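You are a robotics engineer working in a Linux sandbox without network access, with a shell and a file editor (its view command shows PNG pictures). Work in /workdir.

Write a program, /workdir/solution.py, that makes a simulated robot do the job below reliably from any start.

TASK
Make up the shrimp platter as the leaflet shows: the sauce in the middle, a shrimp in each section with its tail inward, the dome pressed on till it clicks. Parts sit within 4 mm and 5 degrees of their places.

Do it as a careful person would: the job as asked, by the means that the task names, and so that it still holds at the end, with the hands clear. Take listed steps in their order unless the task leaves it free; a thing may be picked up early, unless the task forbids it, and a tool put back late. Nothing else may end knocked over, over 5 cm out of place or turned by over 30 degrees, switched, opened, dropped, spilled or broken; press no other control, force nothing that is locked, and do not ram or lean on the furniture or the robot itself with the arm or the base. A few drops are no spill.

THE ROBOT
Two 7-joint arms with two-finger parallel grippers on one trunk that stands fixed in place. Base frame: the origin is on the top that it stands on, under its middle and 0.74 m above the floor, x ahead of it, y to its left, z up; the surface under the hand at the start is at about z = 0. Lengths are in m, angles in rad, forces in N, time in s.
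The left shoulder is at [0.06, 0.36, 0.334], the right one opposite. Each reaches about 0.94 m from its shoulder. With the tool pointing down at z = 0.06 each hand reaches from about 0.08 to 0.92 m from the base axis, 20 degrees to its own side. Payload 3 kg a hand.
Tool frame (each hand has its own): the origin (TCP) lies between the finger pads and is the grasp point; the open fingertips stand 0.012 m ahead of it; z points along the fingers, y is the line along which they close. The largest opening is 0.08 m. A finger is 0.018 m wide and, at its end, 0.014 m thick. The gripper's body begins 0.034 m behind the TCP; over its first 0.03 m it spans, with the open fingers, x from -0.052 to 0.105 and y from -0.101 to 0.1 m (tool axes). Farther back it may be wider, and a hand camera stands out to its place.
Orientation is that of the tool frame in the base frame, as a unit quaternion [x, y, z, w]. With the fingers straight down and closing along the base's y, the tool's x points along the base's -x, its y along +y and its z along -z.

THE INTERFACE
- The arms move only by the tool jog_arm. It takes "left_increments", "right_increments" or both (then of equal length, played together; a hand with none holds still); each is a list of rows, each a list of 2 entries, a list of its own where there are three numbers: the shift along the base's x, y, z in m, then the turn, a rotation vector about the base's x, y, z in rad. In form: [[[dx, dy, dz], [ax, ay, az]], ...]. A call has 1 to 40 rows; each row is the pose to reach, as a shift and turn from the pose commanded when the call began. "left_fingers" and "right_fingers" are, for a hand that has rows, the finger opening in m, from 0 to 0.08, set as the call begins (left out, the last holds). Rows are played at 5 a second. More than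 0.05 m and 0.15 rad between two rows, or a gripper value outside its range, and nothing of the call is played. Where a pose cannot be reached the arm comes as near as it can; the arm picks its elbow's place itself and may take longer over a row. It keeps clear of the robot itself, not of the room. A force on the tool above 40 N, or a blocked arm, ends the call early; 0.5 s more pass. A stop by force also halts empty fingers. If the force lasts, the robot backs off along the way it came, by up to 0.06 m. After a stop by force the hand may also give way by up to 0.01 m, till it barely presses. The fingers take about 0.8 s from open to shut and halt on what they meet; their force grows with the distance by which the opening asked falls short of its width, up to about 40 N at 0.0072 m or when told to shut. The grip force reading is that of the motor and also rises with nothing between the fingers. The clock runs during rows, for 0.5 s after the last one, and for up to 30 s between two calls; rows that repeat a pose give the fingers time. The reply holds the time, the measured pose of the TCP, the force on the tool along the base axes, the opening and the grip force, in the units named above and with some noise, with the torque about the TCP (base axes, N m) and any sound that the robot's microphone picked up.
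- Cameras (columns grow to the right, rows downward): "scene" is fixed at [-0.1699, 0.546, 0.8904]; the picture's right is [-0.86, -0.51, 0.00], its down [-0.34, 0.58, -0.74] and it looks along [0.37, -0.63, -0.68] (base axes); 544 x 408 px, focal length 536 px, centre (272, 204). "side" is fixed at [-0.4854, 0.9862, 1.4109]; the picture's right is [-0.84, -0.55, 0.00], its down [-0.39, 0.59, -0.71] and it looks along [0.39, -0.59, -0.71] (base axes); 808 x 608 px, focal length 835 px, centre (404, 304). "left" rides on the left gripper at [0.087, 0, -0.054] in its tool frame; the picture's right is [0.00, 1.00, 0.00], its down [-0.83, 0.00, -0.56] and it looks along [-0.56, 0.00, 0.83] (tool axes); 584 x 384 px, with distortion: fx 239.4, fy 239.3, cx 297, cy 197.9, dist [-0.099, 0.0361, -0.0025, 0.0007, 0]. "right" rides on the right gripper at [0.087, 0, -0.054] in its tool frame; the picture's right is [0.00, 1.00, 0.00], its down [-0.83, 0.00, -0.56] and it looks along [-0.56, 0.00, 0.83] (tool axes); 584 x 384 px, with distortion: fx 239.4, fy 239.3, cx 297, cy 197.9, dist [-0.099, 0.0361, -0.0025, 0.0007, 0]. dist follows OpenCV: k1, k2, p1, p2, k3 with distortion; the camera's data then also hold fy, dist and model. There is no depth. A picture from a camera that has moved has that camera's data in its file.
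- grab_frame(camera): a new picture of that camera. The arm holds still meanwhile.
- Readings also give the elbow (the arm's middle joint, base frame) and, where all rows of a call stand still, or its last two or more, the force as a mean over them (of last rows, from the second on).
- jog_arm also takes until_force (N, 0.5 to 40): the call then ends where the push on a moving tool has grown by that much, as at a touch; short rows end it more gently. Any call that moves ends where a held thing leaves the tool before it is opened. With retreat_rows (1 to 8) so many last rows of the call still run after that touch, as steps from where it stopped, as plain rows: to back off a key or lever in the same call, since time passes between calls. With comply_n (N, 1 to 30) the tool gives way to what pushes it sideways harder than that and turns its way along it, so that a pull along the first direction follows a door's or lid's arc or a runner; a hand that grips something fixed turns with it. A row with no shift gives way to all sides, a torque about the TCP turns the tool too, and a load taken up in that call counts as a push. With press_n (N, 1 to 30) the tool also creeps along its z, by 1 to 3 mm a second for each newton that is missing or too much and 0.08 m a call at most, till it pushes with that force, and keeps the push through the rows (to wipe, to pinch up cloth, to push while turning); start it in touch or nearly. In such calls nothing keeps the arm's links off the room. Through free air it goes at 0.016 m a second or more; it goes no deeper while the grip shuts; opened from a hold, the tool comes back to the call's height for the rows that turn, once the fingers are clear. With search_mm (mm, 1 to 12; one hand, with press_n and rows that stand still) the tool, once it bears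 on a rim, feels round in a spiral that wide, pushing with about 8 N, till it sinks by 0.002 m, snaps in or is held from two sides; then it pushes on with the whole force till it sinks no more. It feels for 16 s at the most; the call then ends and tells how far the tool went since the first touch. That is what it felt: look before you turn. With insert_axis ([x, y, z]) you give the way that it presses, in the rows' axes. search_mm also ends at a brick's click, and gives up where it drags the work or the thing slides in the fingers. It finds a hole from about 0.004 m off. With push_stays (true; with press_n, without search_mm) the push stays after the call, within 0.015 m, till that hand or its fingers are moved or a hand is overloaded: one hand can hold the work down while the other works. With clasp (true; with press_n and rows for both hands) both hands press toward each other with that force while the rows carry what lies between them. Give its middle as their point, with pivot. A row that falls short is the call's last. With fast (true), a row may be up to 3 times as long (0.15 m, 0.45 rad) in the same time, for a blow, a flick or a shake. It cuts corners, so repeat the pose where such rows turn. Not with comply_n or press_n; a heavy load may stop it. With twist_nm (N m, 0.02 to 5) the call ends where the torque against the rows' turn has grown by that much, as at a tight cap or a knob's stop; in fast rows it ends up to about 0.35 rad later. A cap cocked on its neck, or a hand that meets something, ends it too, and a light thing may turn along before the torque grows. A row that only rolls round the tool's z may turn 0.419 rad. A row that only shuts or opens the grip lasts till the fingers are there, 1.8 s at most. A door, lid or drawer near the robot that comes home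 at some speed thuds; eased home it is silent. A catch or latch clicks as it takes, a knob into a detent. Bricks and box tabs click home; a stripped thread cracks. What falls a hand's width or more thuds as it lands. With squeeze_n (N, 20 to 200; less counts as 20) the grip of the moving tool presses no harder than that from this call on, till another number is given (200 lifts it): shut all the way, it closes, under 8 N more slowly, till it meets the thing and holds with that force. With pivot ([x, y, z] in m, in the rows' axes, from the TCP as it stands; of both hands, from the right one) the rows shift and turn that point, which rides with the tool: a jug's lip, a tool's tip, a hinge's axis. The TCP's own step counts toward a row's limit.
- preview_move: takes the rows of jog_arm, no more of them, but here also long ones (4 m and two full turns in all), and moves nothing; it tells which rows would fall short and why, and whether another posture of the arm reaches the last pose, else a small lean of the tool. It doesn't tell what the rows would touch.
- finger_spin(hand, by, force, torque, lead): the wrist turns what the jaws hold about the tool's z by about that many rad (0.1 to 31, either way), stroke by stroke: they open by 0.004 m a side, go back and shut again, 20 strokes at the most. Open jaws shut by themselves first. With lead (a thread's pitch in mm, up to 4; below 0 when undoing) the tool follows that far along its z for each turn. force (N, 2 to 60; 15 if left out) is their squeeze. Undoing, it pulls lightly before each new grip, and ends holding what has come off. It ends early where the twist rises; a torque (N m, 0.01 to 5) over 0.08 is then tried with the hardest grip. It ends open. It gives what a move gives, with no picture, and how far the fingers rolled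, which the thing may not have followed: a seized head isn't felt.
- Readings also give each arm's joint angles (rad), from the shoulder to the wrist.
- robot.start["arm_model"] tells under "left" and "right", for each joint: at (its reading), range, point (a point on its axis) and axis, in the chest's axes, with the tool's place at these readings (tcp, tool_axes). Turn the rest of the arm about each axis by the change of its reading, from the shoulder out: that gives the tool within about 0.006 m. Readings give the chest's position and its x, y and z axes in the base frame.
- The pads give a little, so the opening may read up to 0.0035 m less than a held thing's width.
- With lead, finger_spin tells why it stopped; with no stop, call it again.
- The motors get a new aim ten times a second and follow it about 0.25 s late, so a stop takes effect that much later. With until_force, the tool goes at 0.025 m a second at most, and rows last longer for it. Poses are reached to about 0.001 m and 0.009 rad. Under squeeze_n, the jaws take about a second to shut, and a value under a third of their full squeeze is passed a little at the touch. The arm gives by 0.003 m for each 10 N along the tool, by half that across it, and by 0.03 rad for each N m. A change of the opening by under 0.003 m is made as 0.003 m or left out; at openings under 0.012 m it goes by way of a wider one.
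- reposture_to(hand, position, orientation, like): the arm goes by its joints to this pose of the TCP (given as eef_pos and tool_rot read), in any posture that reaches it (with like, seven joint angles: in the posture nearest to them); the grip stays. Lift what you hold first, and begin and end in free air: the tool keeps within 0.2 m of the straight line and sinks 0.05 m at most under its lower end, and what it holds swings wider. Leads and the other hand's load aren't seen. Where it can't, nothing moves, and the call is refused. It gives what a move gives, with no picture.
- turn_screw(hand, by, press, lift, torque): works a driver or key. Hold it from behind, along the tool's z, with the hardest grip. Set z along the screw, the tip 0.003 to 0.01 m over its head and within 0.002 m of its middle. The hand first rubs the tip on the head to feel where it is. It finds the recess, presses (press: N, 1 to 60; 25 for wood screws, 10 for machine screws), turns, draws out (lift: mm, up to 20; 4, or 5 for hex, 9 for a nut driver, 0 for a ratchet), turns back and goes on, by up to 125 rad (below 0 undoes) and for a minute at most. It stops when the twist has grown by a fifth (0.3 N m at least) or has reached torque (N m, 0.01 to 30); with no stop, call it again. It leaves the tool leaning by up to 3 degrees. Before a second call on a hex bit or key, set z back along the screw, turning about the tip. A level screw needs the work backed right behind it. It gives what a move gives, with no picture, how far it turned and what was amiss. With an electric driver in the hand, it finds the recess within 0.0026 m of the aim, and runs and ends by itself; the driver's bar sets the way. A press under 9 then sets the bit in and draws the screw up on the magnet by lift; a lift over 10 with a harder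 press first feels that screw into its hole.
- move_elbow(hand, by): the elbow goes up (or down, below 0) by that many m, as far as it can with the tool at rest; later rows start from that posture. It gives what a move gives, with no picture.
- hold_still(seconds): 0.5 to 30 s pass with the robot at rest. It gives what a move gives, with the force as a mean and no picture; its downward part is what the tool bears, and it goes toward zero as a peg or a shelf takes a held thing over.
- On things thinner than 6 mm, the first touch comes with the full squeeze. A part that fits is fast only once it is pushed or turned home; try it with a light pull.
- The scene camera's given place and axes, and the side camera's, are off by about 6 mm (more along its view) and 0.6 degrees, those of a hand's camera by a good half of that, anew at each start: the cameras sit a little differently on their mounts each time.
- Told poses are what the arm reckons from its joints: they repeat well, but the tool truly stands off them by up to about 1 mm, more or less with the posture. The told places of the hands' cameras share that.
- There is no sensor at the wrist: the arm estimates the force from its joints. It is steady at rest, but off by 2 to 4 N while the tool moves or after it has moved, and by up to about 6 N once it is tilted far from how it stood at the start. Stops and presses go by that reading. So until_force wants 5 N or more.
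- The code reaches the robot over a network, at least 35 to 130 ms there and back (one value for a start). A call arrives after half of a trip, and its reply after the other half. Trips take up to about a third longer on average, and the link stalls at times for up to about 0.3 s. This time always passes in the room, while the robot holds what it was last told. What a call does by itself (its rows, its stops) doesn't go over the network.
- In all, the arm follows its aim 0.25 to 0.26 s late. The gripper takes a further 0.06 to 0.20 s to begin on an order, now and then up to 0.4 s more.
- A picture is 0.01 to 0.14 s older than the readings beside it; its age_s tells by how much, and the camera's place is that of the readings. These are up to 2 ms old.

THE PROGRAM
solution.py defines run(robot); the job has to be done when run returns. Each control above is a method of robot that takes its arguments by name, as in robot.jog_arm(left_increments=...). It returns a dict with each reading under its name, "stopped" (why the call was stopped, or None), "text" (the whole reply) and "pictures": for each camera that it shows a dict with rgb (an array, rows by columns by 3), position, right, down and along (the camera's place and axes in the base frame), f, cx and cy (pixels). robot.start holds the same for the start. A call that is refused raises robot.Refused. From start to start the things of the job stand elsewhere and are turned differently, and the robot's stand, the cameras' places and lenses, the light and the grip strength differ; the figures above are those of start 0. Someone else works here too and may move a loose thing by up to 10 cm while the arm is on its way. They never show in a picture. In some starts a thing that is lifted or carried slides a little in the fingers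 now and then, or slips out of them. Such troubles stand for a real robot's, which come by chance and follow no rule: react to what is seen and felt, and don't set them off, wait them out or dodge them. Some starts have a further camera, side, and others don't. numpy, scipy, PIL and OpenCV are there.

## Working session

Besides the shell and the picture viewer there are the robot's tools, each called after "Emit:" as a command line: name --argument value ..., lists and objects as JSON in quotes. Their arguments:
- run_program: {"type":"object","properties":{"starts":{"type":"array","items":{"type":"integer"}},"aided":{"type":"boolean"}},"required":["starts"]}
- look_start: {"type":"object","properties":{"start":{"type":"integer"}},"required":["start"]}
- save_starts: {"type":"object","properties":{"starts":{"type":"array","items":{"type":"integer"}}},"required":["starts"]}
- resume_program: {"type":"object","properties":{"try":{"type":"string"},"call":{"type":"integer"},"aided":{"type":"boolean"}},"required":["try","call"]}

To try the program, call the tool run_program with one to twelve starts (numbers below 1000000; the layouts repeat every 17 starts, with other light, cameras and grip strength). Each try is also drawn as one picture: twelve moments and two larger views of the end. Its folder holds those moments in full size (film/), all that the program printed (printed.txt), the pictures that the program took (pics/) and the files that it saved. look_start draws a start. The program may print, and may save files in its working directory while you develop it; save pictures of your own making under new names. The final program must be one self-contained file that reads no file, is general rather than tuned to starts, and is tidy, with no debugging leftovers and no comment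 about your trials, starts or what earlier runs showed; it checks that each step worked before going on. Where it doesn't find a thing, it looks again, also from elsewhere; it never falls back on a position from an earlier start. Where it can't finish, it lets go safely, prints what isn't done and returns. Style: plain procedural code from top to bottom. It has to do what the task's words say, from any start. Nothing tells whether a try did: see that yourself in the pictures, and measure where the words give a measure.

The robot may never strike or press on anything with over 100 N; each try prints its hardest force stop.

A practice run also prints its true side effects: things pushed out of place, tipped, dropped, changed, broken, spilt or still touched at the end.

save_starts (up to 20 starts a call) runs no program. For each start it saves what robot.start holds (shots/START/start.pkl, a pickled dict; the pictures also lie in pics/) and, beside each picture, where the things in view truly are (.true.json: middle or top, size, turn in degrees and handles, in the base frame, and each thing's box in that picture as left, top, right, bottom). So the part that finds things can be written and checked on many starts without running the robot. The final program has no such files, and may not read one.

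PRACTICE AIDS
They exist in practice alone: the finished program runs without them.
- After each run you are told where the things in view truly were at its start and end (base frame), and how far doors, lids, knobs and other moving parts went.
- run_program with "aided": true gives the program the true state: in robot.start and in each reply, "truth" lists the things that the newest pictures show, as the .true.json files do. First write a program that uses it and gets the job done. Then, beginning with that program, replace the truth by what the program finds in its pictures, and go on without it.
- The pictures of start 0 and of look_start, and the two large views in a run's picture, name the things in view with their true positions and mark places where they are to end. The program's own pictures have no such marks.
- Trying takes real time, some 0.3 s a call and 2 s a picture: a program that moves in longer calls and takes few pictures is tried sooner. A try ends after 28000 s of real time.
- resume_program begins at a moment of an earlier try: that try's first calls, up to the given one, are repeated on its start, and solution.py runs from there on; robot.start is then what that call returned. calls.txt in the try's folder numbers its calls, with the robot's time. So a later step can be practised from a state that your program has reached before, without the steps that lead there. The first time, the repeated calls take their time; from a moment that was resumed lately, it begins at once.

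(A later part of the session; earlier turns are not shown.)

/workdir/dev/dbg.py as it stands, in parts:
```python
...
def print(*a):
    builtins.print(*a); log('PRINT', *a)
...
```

Emit:
run_program --starts '[900,901,902,903,904,905,906,907,908,909,910,911]'

```text
start 900: the program ran to its end; ended at 598 s after 422 calls; force stops 0; side effects: none; picture: runs/060_start900/film.png
truly, at the start (base frame, m): blue shrimp platter middle [0.368, 0.13, 0.012], turned -90.0 degrees; cocktail sauce cup middle [0.395, -0.056, 0.026], turned -81.0 degrees; cooked shrimp middle [0.246, -0.076, 0.016], turned -99.0 degrees; cooked shrimp middle [0.418, -0.151, 0.016], turned 123.0 degrees; cooked shrimp middle [0.116, -0.026, 0.008], turned -91.0 degrees; cooked shrimp middle [0.184, -0.227, 0.008], turned -54.0 degrees; cooked shrimp middle [0.273, -0.262, 0.016], turned 164.0 degrees; cooked shrimp middle [0.191, 0.087, 0.008], turned 102.0 degrees; cooked shrimp middle [0.345, -0.123, 0.016], turned 2.0 degrees; cooked shrimp middle [0.452, -0.373, 0.008], turned 128.0 degrees; clear platter dome middle [0.43, 0.464, 0.042], turned 119.0 degrees; shrimp platter leaflet middle [0.629, -0.205, 0.133], turned -92.0 degrees; blue cutting board middle [0.358, -0.16, 0.004], turned -90.0 degrees; chicken piece middle [0.367, -0.36, 0.02], turned -97.0 degrees; celery piece middle [0.306, -0.36, 0.017], turned -75.0 degrees; chicken piece middle [0.367, -0.421, 0.02], turned -71.0 degrees
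truly, at the end (base frame, m): blue shrimp platter middle [0.368, 0.13, 0.012], turned -90.0 degrees; cocktail sauce cup middle [0.368, 0.13, 0.025], turned -36.0 degrees; cooked shrimp middle [0.432, 0.071, 0.015], turned -44.0 degrees; cooked shrimp middle [0.366, 0.217, 0.015], turned 92.0 degrees; cooked shrimp middle [0.372, 0.043, 0.015], turned -90.0 degrees; cooked shrimp middle [0.309, 0.067, 0.015], turned -136.0 degrees; cooked shrimp middle [0.455, 0.133, 0.015], turned 0.0 degrees; cooked shrimp middle [0.282, 0.127, 0.015], turned 179.0 degrees; cooked shrimp middle [0.427, 0.193, 0.015], turned 46.0 degrees; cooked shrimp middle [0.305, 0.19, 0.015], turned 136.0 degrees; clear platter dome middle [0.368, 0.13, 0.056], turned 120.0 degrees; blue cutting board middle [0.358, -0.16, 0.004], turned -90.0 degrees; shrimp platter leaflet middle [0.629, -0.205, 0.133], turned -92.0 degrees
truly, parts that move: third window sash turns from 0 (shut) to 80 (open) degrees: 0 at the start, 0 to 0 on the way, 0 at the end
The shrimp platter is made up and its dome has clicked home.

start 901: the program ran to its end; ended at 804 s after 523 calls; force stops 0; side effects: none; picture: runs/060_start901/film.png
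truly, at the start (base frame, m): blue shrimp platter middle [0.357, -0.011, 0.012], turned -91.0 degrees; cocktail sauce cup middle [0.48, -0.218, 0.026], turned -102.0 degrees; cooked shrimp middle [0.106, -0.104, 0.008], turned -106.0 degrees; cooked shrimp middle [0.131, -0.224, 0.008], turned 96.0 degrees; cooked shrimp middle [0.487, -0.483, 0.008], turned -26.0 degrees; cooked shrimp middle [0.412, -0.306, 0.016], turned 139.0 degrees; cooked shrimp middle [0.269, -0.211, 0.016], turned 107.0 degrees; cooked shrimp middle [0.265, -0.421, 0.016], turned -67.0 degrees; cooked shrimp middle [0.489, -0.302, 0.016], turned 170.0 degrees; cooked shrimp middle [0.259, -0.327, 0.016], turned 15.0 degrees; clear platter dome middle [0.347, 0.299, 0.042], turned 86.0 degrees; shrimp platter leaflet middle [0.633, -0.394, 0.133], turned -90.0 degrees; chicken piece middle [0.367, -0.51, 0.02], turned -97.0 degrees; chicken piece middle [0.367, -0.571, 0.02], turned -70.0 degrees; celery piece middle [0.306, -0.51, 0.017], turned -75.0 degrees; blue cutting board middle [0.358, -0.31, 0.004], turned -90.0 degrees
truly, at the end (base frame, m): blue shrimp platter middle [0.357, -0.011, 0.012], turned -91.0 degrees; cocktail sauce cup middle [0.356, -0.012, 0.025], turned -56.0 degrees; cooked shrimp middle [0.356, -0.097, 0.015], turned -92.0 degrees; cooked shrimp middle [0.419, -0.072, 0.015], turned -48.0 degrees; cooked shrimp middle [0.297, -0.071, 0.015], turned -135.0 degrees; cooked shrimp middle [0.356, 0.075, 0.015], turned 90.0 degrees; cooked shrimp middle [0.269, -0.012, 0.015], turned 179.0 degrees; cooked shrimp middle [0.444, -0.011, 0.015], turned 0.0 degrees; cooked shrimp middle [0.417, 0.051, 0.015], turned 42.0 degrees; cooked shrimp middle [0.296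, 0.051, 0.015], turned 135.0 degrees; clear platter dome middle [0.357, -0.011, 0.056], turned 86.0 degrees; blue cutting board middle [0.358, -0.31, 0.004], turned -90.0 degrees
truly, parts that move: third window sash turns from 0 (shut) to 80 (open) degrees: 0 at the start, 0 to 0 on the way, 0 at the end
stopped (right hand): the held thing left the tool; the commanded pose is now the measured one; looking again
The shrimp platter is made up and its dome has clicked home.

start 902: the program ran to its end; ended at 702 s after 467 calls; force stops 0; side effects: none; picture: runs/060_start902/film.png
truly, at the start (base frame, m): blue shrimp platter middle [0.538, 0.19, 0.012], turned 92.0 degrees; cocktail sauce cup middle [0.448, -0.027, 0.026], turned -90.0 degrees; cooked shrimp middle [0.253, 0.266, 0.008], turned -2.0 degrees; cooked shrimp middle [0.101, -0.021, 0.008], turned 129.0 degrees; cooked shrimp middle [0.22, -0.239, 0.013], turned 175.0 degrees; cooked shrimp middle [0.35, 0.2, 0.008], turned 110.0 degrees; cooked shrimp middle [0.514, -0.14, 0.012], turned -89.0 degrees; cooked shrimp middle [0.479, -0.252, 0.012], turned 173.0 degrees; cooked shrimp middle [0.277, 0.097, 0.008], turned -113.0 degrees; cooked shrimp middle [0.358, -0.182, 0.016], turned -110.0 degrees; clear platter dome middle [0.284, 0.488, 0.042], turned 84.0 degrees; shrimp platter leaflet middle [0.651, -0.191, 0.133], turned -91.0 degrees; blue cutting board middle [0.358, -0.11, 0.004], turned -90.0 degrees; chicken piece middle [0.367, -0.31, 0.02], turned -97.0 degrees
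truly, at the end (base frame, m): blue shrimp platter middle [0.538, 0.19, 0.012], turned 92.0 degrees; cocktail sauce cup middle [0.538, 0.191, 0.025], turned 180.0 degrees; cooked shrimp middle [0.603, 0.133, 0.015], turned -43.0 degrees; cooked shrimp middle [0.623, 0.195, 0.015], turned 0.0 degrees; cooked shrimp middle [0.543, 0.104, 0.015], turned -88.0 degrees; cooked shrimp middle [0.595, 0.255, 0.015], turned 47.0 degrees; cooked shrimp middle [0.473, 0.247, 0.015], turned 137.0 degrees; cooked shrimp middle [0.451, 0.185, 0.015], turned -177.0 degrees; cooked shrimp middle [0.481, 0.126, 0.015], turned -132.0 degrees; cooked shrimp middle [0.533, 0.277, 0.015], turned 92.0 degrees; clear platter dome middle [0.538, 0.19, 0.056], turned 49.0 degrees; blue cutting board middle [0.358, -0.11, 0.004], turned -90.0 degrees; shrimp platter leaflet middle [0.651, -0.191, 0.133], turned -91.0 degrees
truly, parts that move: small cooker dial turns from 0 (shut) to 180 (open) degrees: 0 at the start, 0 to 0 on the way, 0 at the end
The shrimp platter is made up and its dome has clicked home.

start 903: the program ran to its end; ended at 953 s after 624 calls; force stops 0; side effects: none; picture: runs/060_start903/film.png
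truly, at the start (base frame, m): blue shrimp platter middle [0.375, 0.188, 0.012], turned 91.0 degrees; cocktail sauce cup middle [0.391, -0.205, 0.026], turned 53.0 degrees; cooked shrimp middle [0.133, -0.059, 0.012], turned 114.0 degrees; cooked shrimp middle [0.322, -0.299, 0.008], turned -177.0 degrees; cooked shrimp middle [0.137, -0.148, 0.013], turned 80.0 degrees; cooked shrimp middle [0.214, -0.205, 0.016], turned 99.0 degrees; cooked shrimp middle [0.289, -0.201, 0.016], turned 173.0 degrees; cooked shrimp middle [0.412, -0.323, 0.008], turned -177.0 degrees; cooked shrimp middle [0.211, -0.027, 0.016], turned 83.0 degrees; cooked shrimp middle [0.258, -0.118, 0.016], turned -140.0 degrees; clear platter dome middle [0.318, 0.508, 0.042], turned -21.0 degrees; shrimp platter leaflet middle [0.592, -0.265, 0.133], turned -90.0 degrees; blue cutting board middle [0.286, -0.139, 0.004], turned -90.0 degrees; chicken piece middle [0.317, -0.36, 0.02], turned -97.0 degrees
truly, at the end (base frame, m): blue shrimp platter middle [0.376, 0.188, 0.012], turned 91.0 degrees; cocktail sauce cup middle [0.375, 0.188, 0.025], turned -172.0 degrees; cooked shrimp middle [0.38, 0.102, 0.015], turned -89.0 degrees; cooked shrimp middle [0.29, 0.185, 0.015], turned -180.0 degrees; cooked shrimp middle [0.318, 0.125, 0.015], turned -134.0 degrees; cooked shrimp middle [0.439, 0.13, 0.015], turned -45.0 degrees; cooked shrimp middle [0.462, 0.192, 0.015], turned 1.0 degrees; cooked shrimp middle [0.313, 0.247, 0.015], turned 136.0 degrees; cooked shrimp middle [0.372, 0.275, 0.015], turned 90.0 degrees; cooked shrimp middle [0.434, 0.252, 0.015], turned 48.0 degrees; clear platter dome middle [0.376, 0.188, 0.056], turned -21.0 degrees; blue cutting board middle [0.286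, -0.139, 0.004], turned -90.0 degrees
truly, parts that move: third window sash turns from 0 (shut) to 80 (open) degrees: 0 at the start, 0 to 0 on the way, 0 at the end
the shrimp could not be gripped; looking again
The shrimp platter is made up and its dome has clicked home.

start 904: the program ran to its end; ended at 732 s after 478 calls; force stops 0; side effects: none; picture: runs/060_start904/film.png
truly, at the start (base frame, m): blue shrimp platter middle [0.269, 0.2, 0.012], turned 88.0 degrees; cocktail sauce cup middle [0.203, -0.083, 0.026], turned 27.0 degrees; cooked shrimp middle [0.405, -0.343, 0.008], turned -166.0 degrees; cooked shrimp middle [0.371, 0.011, 0.008], turned -162.0 degrees; cooked shrimp middle [0.242, 0.005, 0.008], turned 152.0 degrees; cooked shrimp middle [0.469, 0.199, 0.008], turned 16.0 degrees; cooked shrimp middle [0.4, -0.185, 0.016], turned 107.0 degrees; cooked shrimp middle [0.034, -0.186, 0.008], turned 167.0 degrees; cooked shrimp middle [0.485, 0.009, 0.008], turned -43.0 degrees; cooked shrimp middle [0.3, -0.225, 0.016], turned -31.0 degrees; clear platter dome middle [0.354, 0.514, 0.042], turned 7.0 degrees; shrimp platter leaflet middle [0.592, -0.265, 0.133], turned -90.0 degrees; blue cutting board middle [0.308, -0.16, 0.004], turned -90.0 degrees; chicken piece middle [0.317, -0.36, 0.02], turned -97.0 degrees
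truly, at the end (base frame, m): blue shrimp platter middle [0.269, 0.2, 0.012], turned 88.0 degrees; cocktail sauce cup middle [0.269, 0.2, 0.025], turned 27.0 degrees; cooked shrimp middle [0.268, 0.113, 0.015], turned -93.0 degrees; cooked shrimp middle [0.207, 0.138, 0.015], turned -137.0 degrees; cooked shrimp middle [0.329, 0.262, 0.015], turned 40.0 degrees; cooked shrimp middle [0.268, 0.287, 0.015], turned 88.0 degrees; cooked shrimp middle [0.33, 0.138, 0.015], turned -46.0 degrees; cooked shrimp middle [0.182, 0.199, 0.015], turned -179.0 degrees; cooked shrimp middle [0.206, 0.261, 0.015], turned 132.0 degrees; cooked shrimp middle [0.355, 0.2, 0.015], turned -3.0 degrees; clear platter dome middle [0.269, 0.2, 0.056], turned 7.0 degrees; blue cutting board middle [0.308, -0.16, 0.004], turned -90.0 degrees
truly, parts that move: third window handle turns from 0 (shut) to 90 (open) degrees: 0 at the start, 0 to 0 on the way, 0 at the end; third window sash turns from 0 (shut) to 80 (open) degrees: 0 at the start, 0 to 0 on the way, 0 at the end; small cooker dial turns from 0 (shut) to 180 (open) degrees: 0 at the start, 0 to 0 on the way, 0 at the end; treat box lid flap turns from 90 (shut) to 0 (open) degrees: 0 at the start, 0 to 0 on the way, 0 at the end
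The shrimp platter is made up and its dome has clicked home.

start 905: the program ran to its end; ended at 718 s after 472 calls; force stops 0; side effects: none; picture: runs/060_start905/film.png
truly, at the start (base frame, m): blue shrimp platter middle [0.38, 0.084, 0.012], turned -88.0 degrees; cocktail sauce cup middle [0.435, -0.203, 0.026], turned 8.0 degrees; cooked shrimp middle [0.262, -0.098, 0.016], turned 16.0 degrees; cooked shrimp middle [0.121, -0.106, 0.008], turned 14.0 degrees; cooked shrimp middle [0.269, -0.291, 0.016], turned 5.0 degrees; cooked shrimp middle [0.376, -0.119, 0.016], turned -142.0 degrees; cooked shrimp middle [0.489, -0.393, 0.008], turned 30.0 degrees; cooked shrimp middle [0.359, -0.291, 0.016], turned -10.0 degrees; cooked shrimp middle [0.066, -0.223, 0.008], turned -8.0 degrees; cooked shrimp middle [0.492, -0.28, 0.016], turned -168.0 degrees; clear platter dome middle [0.322, 0.418, 0.042], turned -69.0 degrees; shrimp platter leaflet middle [0.647, -0.302, 0.133], turned -89.0 degrees; chicken piece middle [0.367, -0.41, 0.02], turned -97.0 degrees; chicken piece middle [0.367, -0.471, 0.02], turned -70.0 degrees; blue cutting board middle [0.358, -0.21, 0.004], turned -90.0 degrees; small glass lid middle [0.528, -0.625, 0.026], turned -90.0 degrees
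truly, at the end (base frame, m): blue shrimp platter middle [0.381, 0.084, 0.012], turned -88.0 degrees; cocktail sauce cup middle [0.382, 0.084, 0.025], turned -172.0 degrees; cooked shrimp middle [0.296, 0.078, 0.015], turned -178.0 degrees; cooked shrimp middle [0.324, 0.019, 0.015], turned -134.0 degrees; cooked shrimp middle [0.315, 0.142, 0.015], turned 137.0 degrees; cooked shrimp middle [0.375, 0.171, 0.015], turned 91.0 degrees; cooked shrimp middle [0.446, 0.028, 0.015], turned -44.0 degrees; cooked shrimp middle [0.438, 0.151, 0.015], turned 49.0 degrees; cooked shrimp middle [0.387, -0.002, 0.015], turned -89.0 degrees; cooked shrimp middle [0.467, 0.091, 0.015], turned 2.0 degrees; clear platter dome middle [0.381, 0.084, 0.056], turned -69.0 degrees; blue cutting board middle [0.358, -0.21, 0.004], turned -90.0 degrees
truly, parts that move: third window sash turns from 0 (shut) to 80 (open) degrees: 0 at the start, 0 to 0 on the way, 0 at the end
The shrimp platter is made up and its dome has clicked home.

start 906: the program ran to its end; ended at 596 s after 402 calls; force stops 0; side effects: none; picture: runs/060_start906/film.png
truly, at the start (base frame, m): blue shrimp platter middle [0.365, 0.148, 0.012], turned -93.0 degrees; cocktail sauce cup middle [0.44, -0.102, 0.026], turned 82.0 degrees; cooked shrimp middle [0.449, -0.325, 0.008], turned 2.0 degrees; cooked shrimp middle [0.258, -0.175, 0.016], turned -113.0 degrees; cooked shrimp middle [0.238, -0.262, 0.016], turned -65.0 degrees; cooked shrimp middle [0.302, -0.052, 0.016], turned -96.0 degrees; cooked shrimp middle [0.344, -0.157, 0.016], turned 11.0 degrees; cooked shrimp middle [0.338, -0.273, 0.016], turned 83.0 degrees; cooked shrimp middle [0.194, -0.07, 0.014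], turned -31.0 degrees; cooked shrimp middle [0.451, -0.207, 0.016], turned -18.0 degrees; clear platter dome middle [0.327, 0.444, 0.042], turned -85.0 degrees; shrimp platter leaflet middle [0.643, -0.197, 0.133], turned -88.0 degrees; chicken piece middle [0.367, -0.36, 0.02], turned -97.0 degrees; chicken piece middle [0.367, -0.421, 0.02], turned -71.0 degrees; small glass lid middle [0.528, -0.575, 0.026], turned -90.0 degrees; tomato chunk middle [0.367, -0.482, 0.018], turned -97.0 degrees
truly, at the end (base frame, m): blue shrimp platter middle [0.365, 0.148, 0.012], turned -93.0 degrees; cocktail sauce cup middle [0.366, 0.148, 0.025], turned 172.0 degrees; cooked shrimp middle [0.279, 0.149, 0.015], turned 174.0 degrees; cooked shrimp middle [0.452, 0.147, 0.015], turned -2.0 degrees; cooked shrimp middle [0.366, 0.233, 0.015], turned 86.0 degrees; cooked shrimp middle [0.424, 0.085, 0.015], turned -47.0 degrees; cooked shrimp middle [0.428, 0.207, 0.015], turned 42.0 degrees; cooked shrimp middle [0.303, 0.088, 0.015], turned -139.0 degrees; cooked shrimp middle [0.306, 0.21, 0.015], turned 132.0 degrees; cooked shrimp middle [0.364, 0.062, 0.015], turned -92.0 degrees; clear platter dome middle [0.365, 0.148, 0.056], turned -85.0 degrees; blue cutting board middle [0.344, -0.159, 0.004], turned -89.0 degrees; shrimp platter leaflet middle [0.643, -0.197, 0.133], turned -88.0 degrees
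truly, parts that move: third window sash turns from 0 (shut) to 80 (open) degrees: 0 at the start, 0 to 0 on the way, 0 at the end
The shrimp platter is made up and its dome has clicked home.

start 907: the program ran to its end; ended at 659 s after 450 calls; force stops 0; side effects: none; picture: runs/060_start907/film.png
truly, at the start (base frame, m): blue shrimp platter middle [0.341, 0.171, 0.012], turned -92.0 degrees; cocktail sauce cup middle [0.488, -0.092, 0.026], turned -147.0 degrees; cooked shrimp middle [0.121, 0.024, 0.008], turned -132.0 degrees; cooked shrimp middle [0.268, -0.24, 0.016], turned 19.0 degrees; cooked shrimp middle [0.495, -0.204, 0.016], turned -77.0 degrees; cooked shrimp middle [0.319, -0.016, 0.016], turned 176.0 degrees; cooked shrimp middle [0.18, -0.195, 0.008], turned -166.0 degrees; cooked shrimp middle [0.277, -0.148, 0.016], turned -104.0 degrees; cooked shrimp middle [0.354, -0.134, 0.016], turned 177.0 degrees; cooked shrimp middle [0.434, -0.207, 0.016], turned -81.0 degrees; clear platter dome middle [0.393, 0.499, 0.042], turned -108.0 degrees; shrimp platter leaflet middle [0.642, -0.215, 0.133], turned -90.0 degrees; blue cutting board middle [0.358, -0.11, 0.004], turned -90.0 degrees; chicken piece middle [0.367, -0.31, 0.02], turned -97.0 degrees
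truly, at the end (base frame, m): blue shrimp platter middle [0.341, 0.171, 0.012], turned -92.0 degrees; cocktail sauce cup middle [0.341, 0.172, 0.025], turned 123.0 degrees; cooked shrimp middle [0.254, 0.171, 0.015], turned 180.0 degrees; cooked shrimp middle [0.28, 0.11, 0.015], turned -136.0 degrees; cooked shrimp middle [0.402, 0.11, 0.015], turned -45.0 degrees; cooked shrimp middle [0.427, 0.17, 0.015], turned -1.0 degrees; cooked shrimp middle [0.342, 0.084, 0.015], turned -92.0 degrees; cooked shrimp middle [0.403, 0.233, 0.015], turned 44.0 degrees; cooked shrimp middle [0.342, 0.258, 0.015], turned 89.0 degrees; cooked shrimp middle [0.28, 0.232, 0.015], turned 133.0 degrees; clear platter dome middle [0.341, 0.171, 0.056], turned -108.0 degrees; blue cutting board middle [0.358, -0.11, 0.004], turned -90.0 degrees
truly, parts that move: small cooker dial turns from 0 (shut) to 180 (open) degrees: 0 at the start, 0 to 0 on the way, 0 at the end
The shrimp platter is made up and its dome has clicked home.

start 908: the program ran to its end; ended at 671 s after 471 calls; force stops 0; side effects: none; picture: runs/060_start908/film.png
truly, at the start (base frame, m): blue shrimp platter middle [0.323, 0.133, 0.012], turned -91.0 degrees; cocktail sauce cup middle [0.44, -0.128, 0.026], turned 96.0 degrees; cooked shrimp middle [0.252, -0.144, 0.016], turned -146.0 degrees; cooked shrimp middle [0.052, -0.107, 0.008], turned 101.0 degrees; cooked shrimp middle [0.038, -0.233, 0.008], turned -14.0 degrees; cooked shrimp middle [0.297, -0.058, 0.016], turned -141.0 degrees; cooked shrimp middle [0.356, -0.167, 0.016], turned -108.0 degrees; cooked shrimp middle [0.345, -0.245, 0.016], turned -150.0 degrees; cooked shrimp middle [0.419, -0.329, 0.008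], turned -36.0 degrees; cooked shrimp middle [0.454, -0.206, 0.014], turned -99.0 degrees; clear platter dome middle [0.413, 0.483, 0.042], turned -135.0 degrees; shrimp platter leaflet middle [0.59, -0.249, 0.133], turned -89.0 degrees; blue cutting board middle [0.308, -0.16, 0.004], turned -90.0 degrees; chicken piece middle [0.317, -0.36, 0.02], turned -97.0 degrees; chicken piece middle [0.317, -0.421, 0.02], turned -70.0 degrees; celery piece middle [0.256, -0.36, 0.017], turned -75.0 degrees
truly, at the end (base frame, m): blue shrimp platter middle [0.323, 0.133, 0.012], turned -91.0 degrees; cocktail sauce cup middle [0.324, 0.133, 0.025], turned 96.0 degrees; cooked shrimp middle [0.41, 0.134, 0.015], turned -1.0 degrees; cooked shrimp middle [0.235, 0.133, 0.015], turned -178.0 degrees; cooked shrimp middle [0.262, 0.194, 0.015], turned 132.0 degrees; cooked shrimp middle [0.263, 0.071, 0.015], turned -134.0 degrees; cooked shrimp middle [0.382, 0.196, 0.015], turned 44.0 degrees; cooked shrimp middle [0.384, 0.073, 0.015], turned -46.0 degrees; cooked shrimp middle [0.324, 0.048, 0.015], turned -91.0 degrees; cooked shrimp middle [0.32, 0.22, 0.015], turned 87.0 degrees; clear platter dome middle [0.323, 0.133, 0.056], turned -134.0 degrees; blue cutting board middle [0.308, -0.16, 0.004], turned -90.0 degrees
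truly, parts that move: third window handle turns from 0 (shut) to 90 (open) degrees: 0 at the start, 0 to 0 on the way, 0 at the end; third window sash turns from 0 (shut) to 80 (open) degrees: 0 at the start, 0 to 0 on the way, 0 at the end; small cooker dial turns from 0 (shut) to 180 (open) degrees: 0 at the start, 0 to 0 on the way, 0 at the end
The shrimp platter is made up and its dome has clicked home.

start 909: the program ran to its end; ended at 727 s after 507 calls; force stops 0; side effects: none; picture: runs/060_start909/film.png
truly, at the start (base frame, m): blue shrimp platter middle [0.344, 0.277, 0.012], turned -91.0 degrees; cocktail sauce cup middle [0.448, 0.073, 0.026], turned -90.0 degrees; cooked shrimp middle [0.35, -0.046, 0.016], turned -94.0 degrees; cooked shrimp middle [0.505, -0.094, 0.014], turned -1.0 degrees; cooked shrimp middle [0.086, 0.098, 0.008], turned -3.0 degrees; cooked shrimp middle [0.36, 0.075, 0.016], turned -30.0 degrees; cooked shrimp middle [0.166, -0.104, 0.008], turned -138.0 degrees; cooked shrimp middle [0.344, -0.121, 0.016], turned 56.0 degrees; cooked shrimp middle [0.438, -0.013, 0.016], turned -117.0 degrees; cooked shrimp middle [0.473, -0.218, 0.008], turned -96.0 degrees; clear platter dome middle [0.279, 0.595, 0.042], turned 92.0 degrees; shrimp platter leaflet middle [0.642, -0.115, 0.133], turned -90.0 degrees; blue cutting board middle [0.358, -0.01, 0.004], turned -90.0 degrees; chicken piece middle [0.367, -0.21, 0.02], turned -97.0 degrees
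truly, at the end (base frame, m): blue shrimp platter middle [0.344, 0.277, 0.012], turned -91.0 degrees; cocktail sauce cup middle [0.343, 0.278, 0.025], turned -180.0 degrees; cooked shrimp middle [0.404, 0.338, 0.015], turned 44.0 degrees; cooked shrimp middle [0.257, 0.276, 0.015], turned -179.0 degrees; cooked shrimp middle [0.281, 0.337, 0.015], turned 133.0 degrees; cooked shrimp middle [0.406, 0.216, 0.015], turned -47.0 degrees; cooked shrimp middle [0.344, 0.189, 0.015], turned -92.0 degrees; cooked shrimp middle [0.343, 0.364, 0.015], turned 90.0 degrees; cooked shrimp middle [0.43, 0.277, 0.015], turned -1.0 degrees; cooked shrimp middle [0.283, 0.214, 0.015], turned -137.0 degrees; clear platter dome middle [0.344, 0.277, 0.056], turned 92.0 degrees; blue cutting board middle [0.358, -0.01, 0.004], turned -90.0 degrees
The shrimp platter is made up and its dome has clicked home.

start 910: the program ran to its end; ended at 793 s after 515 calls; force stops 0; side effects: none; picture: runs/060_start910/film.png
truly, at the start (base frame, m): blue shrimp platter middle [0.368, 0.28, 0.012], turned -90.0 degrees; cocktail sauce cup middle [0.259, -0.101, 0.026], turned 178.0 degrees; cooked shrimp middle [0.197, 0.066, 0.012], turned 173.0 degrees; cooked shrimp middle [0.474, -0.23, 0.008], turned 9.0 degrees; cooked shrimp middle [0.497, -0.005, 0.016], turned -177.0 degrees; cooked shrimp middle [0.345, -0.003, 0.016], turned -17.0 degrees; cooked shrimp middle [0.502, 0.102, 0.015], turned 76.0 degrees; cooked shrimp middle [0.331, -0.141, 0.015], turned -172.0 degrees; cooked shrimp middle [0.124, -0.002, 0.008], turned -10.0 degrees; cooked shrimp middle [0.477, -0.109, 0.016], turned -88.0 degrees; clear platter dome middle [0.272, 0.613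, 0.042], turned -106.0 degrees; shrimp platter leaflet middle [0.64, -0.109, 0.133], turned -90.0 degrees; blue cutting board middle [0.358, -0.01, 0.004], turned -90.0 degrees
truly, at the end (base frame, m): blue shrimp platter middle [0.368, 0.28, 0.012], turned -90.0 degrees; cocktail sauce cup middle [0.366, 0.281, 0.025], turned 87.0 degrees; cooked shrimp middle [0.305, 0.341, 0.015], turned 133.0 degrees; cooked shrimp middle [0.371, 0.192, 0.015], turned -89.0 degrees; cooked shrimp middle [0.455, 0.282, 0.015], turned 0.0 degrees; cooked shrimp middle [0.366, 0.367, 0.015], turned 91.0 degrees; cooked shrimp middle [0.282, 0.277, 0.015], turned 177.0 degrees; cooked shrimp middle [0.427, 0.344, 0.015], turned 45.0 degrees; cooked shrimp middle [0.308, 0.217, 0.015], turned -135.0 degrees; cooked shrimp middle [0.432, 0.221, 0.015], turned -45.0 degrees; clear platter dome middle [0.368, 0.28, 0.056], turned -106.0 degrees; blue cutting board middle [0.358, -0.01, 0.004], turned -90.0 degrees
stopped (right hand): the held thing left the tool; the commanded pose is now the measured one; looking again
The shrimp platter is made up and its dome has clicked home.

start 911: the program ran to its end; ended at 632 s after 431 calls; force stops 0; side effects: none; picture: runs/060_start911/film.png
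truly, at the start (base frame, m): blue shrimp platter middle [0.368, 0.08, 0.012], turned -90.0 degrees; cocktail sauce cup middle [0.466, -0.125, 0.026], turned -30.0 degrees; cooked shrimp middle [0.495, -0.216, 0.016], turned 66.0 degrees; cooked shrimp middle [0.268, -0.208, 0.016], turned 20.0 degrees; cooked shrimp middle [0.257, -0.344, 0.015], turned 19.0 degrees; cooked shrimp middle [0.095, -0.162, 0.008], turned -53.0 degrees; cooked shrimp middle [0.358, -0.207, 0.016], turned 10.0 degrees; cooked shrimp middle [0.389, -0.325, 0.016], turned -143.0 degrees; cooked shrimp middle [0.174, -0.085, 0.008], turned -87.0 degrees; cooked shrimp middle [0.476, -0.314, 0.016], turned 164.0 degrees; clear platter dome middle [0.421, 0.39, 0.042], turned 9.0 degrees; shrimp platter leaflet middle [0.642, -0.315, 0.133], turned -90.0 degrees; chicken piece middle [0.367, -0.41, 0.02], turned -97.0 degrees; chicken piece middle [0.367, -0.471, 0.02], turned -70.0 degrees; blue cutting board middle [0.358, -0.21, 0.004], turned -90.0 degrees; celery piece middle [0.306, -0.41, 0.017], turned -75.0 degrees
truly, at the end (base frame, m): blue shrimp platter middle [0.368, 0.08, 0.012], turned -90.0 degrees; cocktail sauce cup middle [0.368, 0.08, 0.025], turned -30.0 degrees; cooked shrimp middle [0.305, 0.14, 0.015], turned 135.0 degrees; cooked shrimp middle [0.454, 0.083, 0.015], turned 0.0 degrees; cooked shrimp middle [0.432, 0.02, 0.015], turned -45.0 degrees; cooked shrimp middle [0.371, -0.006, 0.015], turned -91.0 degrees; cooked shrimp middle [0.427, 0.143, 0.015], turned 47.0 degrees; cooked shrimp middle [0.366, 0.167, 0.015], turned 89.0 degrees; cooked shrimp middle [0.309, 0.017, 0.015], turned -136.0 degrees; cooked shrimp middle [0.282, 0.077, 0.015],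 turned 179.0 degrees; clear platter dome middle [0.368, 0.08, 0.056], turned 9.0 degrees; blue cutting board middle [0.358, -0.21, 0.004], turned -90.0 degrees
truly, parts that move: third window sash turns from 0 (shut) to 80 (open) degrees: 0 at the start, 0 to 0 on the way, 0 at the end
The shrimp platter is made up and its dome has clicked home.
```

```bash
cd /workdir; ls runs/060_start904 | head; ls runs/060_start904/film | head -20; grep -l "truly" -r runs/060_start904 | head
```

```text
calls.txt
film
film.png
pics
printed.txt
solution.py
00_0s.png
01_23s.png
02_67s.png
03_107s.png
04_135s.png
05_188s.png
06_235s.png
07_326s.png
08_403s.png
09_496s.png
10_688s.png
11_732s.png
runs/060_start904/solution.py
```

View /workdir/runs/060_start904/film.png

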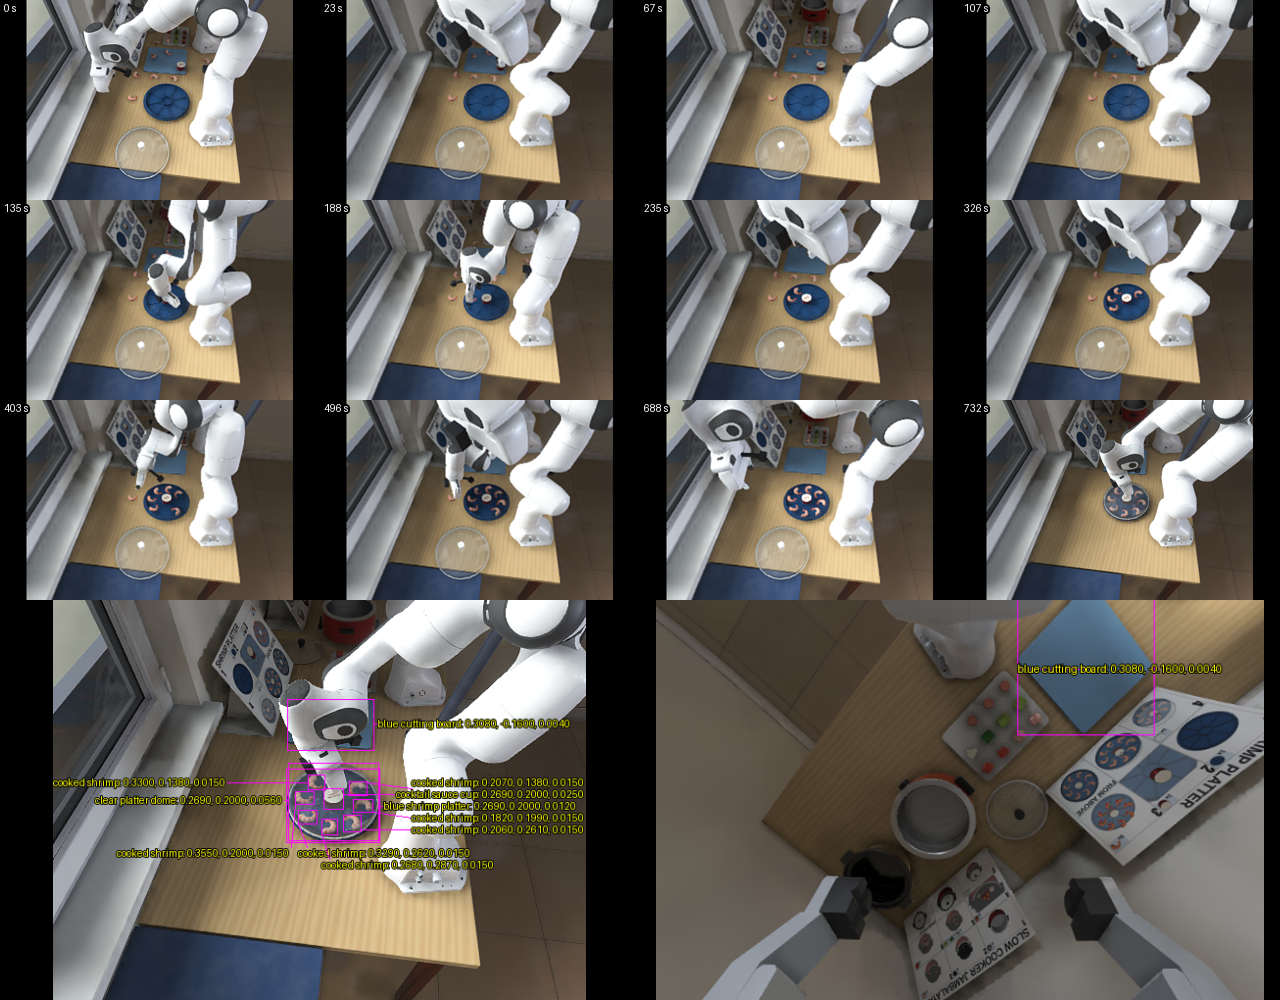

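```bash
cd /workdir/dev; cat > judge.py <<'E'
import numpy as np,sys
def judge(name,pl,cup,sh,dome):
    px,py,pt=pl; c=np.array([px,py]); ds=[];as_=[];ks=set()
    for x,y,t in sh:
        a=np.degrees(np.arctan2(y-py,x-px)); k=round((a-pt)/45); A=pt+45*k; ks.add(k%8)
        r=np.radians(A); tgt=c+0.0867*np.array([np.cos(r),np.sin(r)])+0.002*np.array([-np.sin(r),np.cos(r)])
        ds.append(1000*np.linalg.norm([x,y]-tgt)); as_.append((t-A+180)%360-180)
    print(name,'sections',len(ks),'worst %.1f mm'%max(ds),'angles',[int(a) for a in as_],'cup %.1f'%(1000*np.linalg.norm(np.array(cup)-c)),'dome %.1f'%(1000*np.linalg.norm(np.array(dome)-c)))
if __name__=='__main__':
  J=judge
  J(900,(.368,.13,-90),(.368,.13),[(.432,.071,-44),(.366,.217,92),(.372,.043,-90),(.309,.067,-136),(.455,.133,0),(.282,.127,179),(.427,.193,46),(.305,.19,136)],(.368,.13))
  J(901,(.357,-.011,-91),(.356,-.012),[(.356,-.097,-92),(.419,-.072,-48),(.297,-.071,-135),(.356,.075,90),(.269,-.012,179),(.444,-.011,0),(.417,.051,42),(.296,.051,135)],(.357,-.011))
  J(902,(.538,.19,92),(.538,.191),[(.603,.133,-43),(.623,.195,0),(.543,.104,-88),(.595,.255,47),(.473,.247,137),(.451,.185,-177),(.481,.126,-132),(.533,.277,92)],(.538,.19))
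  J(903,(.376,.188,91),(.375,.188),[(.38,.102,-89),(.29,.185,-180),(.318,.125,-134),(.439,.13,-45),(.462,.192,1),(.313,.247,136),(.372,.275,90),(.434,.252,48)],(.376,.188))
  J(904,(.269,.2,88),(.269,.2),[(.268,.113,-93),(.207,.138,-137),(.329,.262,40),(.268,.287,88),(.33,.138,-46),(.182,.199,-179),(.206,.261,132),(.355,.2,-3)],(.269,.2))
  J(905,(.381,.084,-88),(.382,.084),[(.296,.078,-178),(.324,.019,-134),(.315,.142,137),(.375,.171,91),(.446,.028,-44),(.438,.151,49),(.387,-.002,-89),(.467,.091,2)],(.381,.084))
  J(906,(.365,.148,-93),(.366,.148),[(.279,.149,174),(.452,.147,-2),(.366,.233,86),(.424,.085,-47),(.428,.207,42),(.303,.088,-139),(.306,.21,132),(.364,.062,-92)],(.365,.148))
  J(907,(.341,.171,-92),(.341,.172),[(.254,.171,180),(.28,.11,-136),(.402,.11,-45),(.427,.17,-1),(.342,.084,-92),(.403,.233,44),(.342,.258,89),(.28,.232,133)],(.341,.171))
  J(908,(.323,.133,-91),(.324,.133),[(.41,.134,-1),(.235,.133,-178),(.262,.194,132),(.263,.071,-134),(.382,.196,44),(.384,.073,-46),(.324,.048,-91),(.32,.22,87)],(.323,.133))
  J(909,(.344,.277,-91),(.343,.278),[(.404,.338,44),(.257,.276,-179),(.281,.337,133),(.406,.216,-47),(.344,.189,-92),(.343,.364,90),(.43,.277,-1),(.283,.214,-137)],(.344,.277))
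  J(910,(.368,.28,-90),(.366,.281),[(.305,.341,133),(.371,.192,-89),(.455,.282,0),(.366,.367,91),(.282,.277,177),(.427,.344,45),(.308,.217,-135),(.432,.221,-45)],(.368,.28))
  J(911,(.368,.08,-90),(.368,.08),[(.305,.14,135),(.454,.083,0),(.432,.02,-45),(.371,-.006,-91),(.427,.143,47),(.366,.167,89),(.309,.017,-136),(.282,.077,179)],(.368,.08))
E
python3 judge.py; for s in 901 903 910; do echo == $s; cat ../runs/060_start$s/printed.txt; done; head -5 ../runs/060_start901/calls.txt | cut -c1-200
```

```text
900 sections 8 worst 2.0 mm angles [1, 2, 0, -1, 0, -1, 1, 1] cup 0.0 dome 0.0
901 sections 8 worst 1.9 mm angles [-1, -2, 1, 1, 0, 1, -2, 1] cup 1.4 dome 0.0
902 sections 8 worst 1.6 mm angles [0, -2, 0, 0, 0, 1, 1, 0] cup 1.0 dome 0.0
903 sections 8 worst 1.1 mm angles [0, -1, 0, -1, 0, 0, -1, 2] cup 1.0 dome 0.0
904 sections 8 worst 2.6 mm angles [-1, 0, -3, 0, 1, 3, -1, -1] cup 0.0 dome 0.0
905 sections 8 worst 2.3 mm angles [0, -1, 0, -1, -1, 2, -1, 0] cup 1.0 dome 0.0
906 sections 8 worst 2.3 mm angles [-3, 1, -1, 1, 0, -1, 0, 1] cup 1.0 dome 0.0
907 sections 8 worst 2.0 mm angles [2, 1, 2, 1, 0, 1, 1, 0] cup 1.0 dome 0.0
908 sections 8 worst 2.5 mm angles [0, 3, -2, 2, 0, 0, 0, -2] cup 1.0 dome 0.0
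909 sections 8 worst 1.7 mm angles [0, 2, -1, -1, -1, 1, 0, -1] cup 1.4 dome 0.0
910 sections 8 worst 1.6 mm angles [-2, 1, 0, 1, -3, 0, 0, 0] cup 2.2 dome 0.0
911 sections 8 worst 1.3 mm angles [0, 0, 0, -1, 2, -1, -1, -1] cup 0.0 dome 0.0
== 901
stopped (right hand): the held thing left the tool; the commanded pose is now the measured one; looking again
The shrimp platter is made up and its dome has clicked home.
== 903
the shrimp could not be gripped; looking again
The shrimp platter is made up and its dome has clicked home.
== 910
stopped (right hand): the held thing left the tool; the commanded pose is now the measured one; looking again
The shrimp platter is made up and its dome has clicked home.
1 2.2 s jog_arm
2 3.6 s jog_arm
3 5.9 s reposture_to
4 7.5 s reposture_to
5 8.6 s hold_still
```

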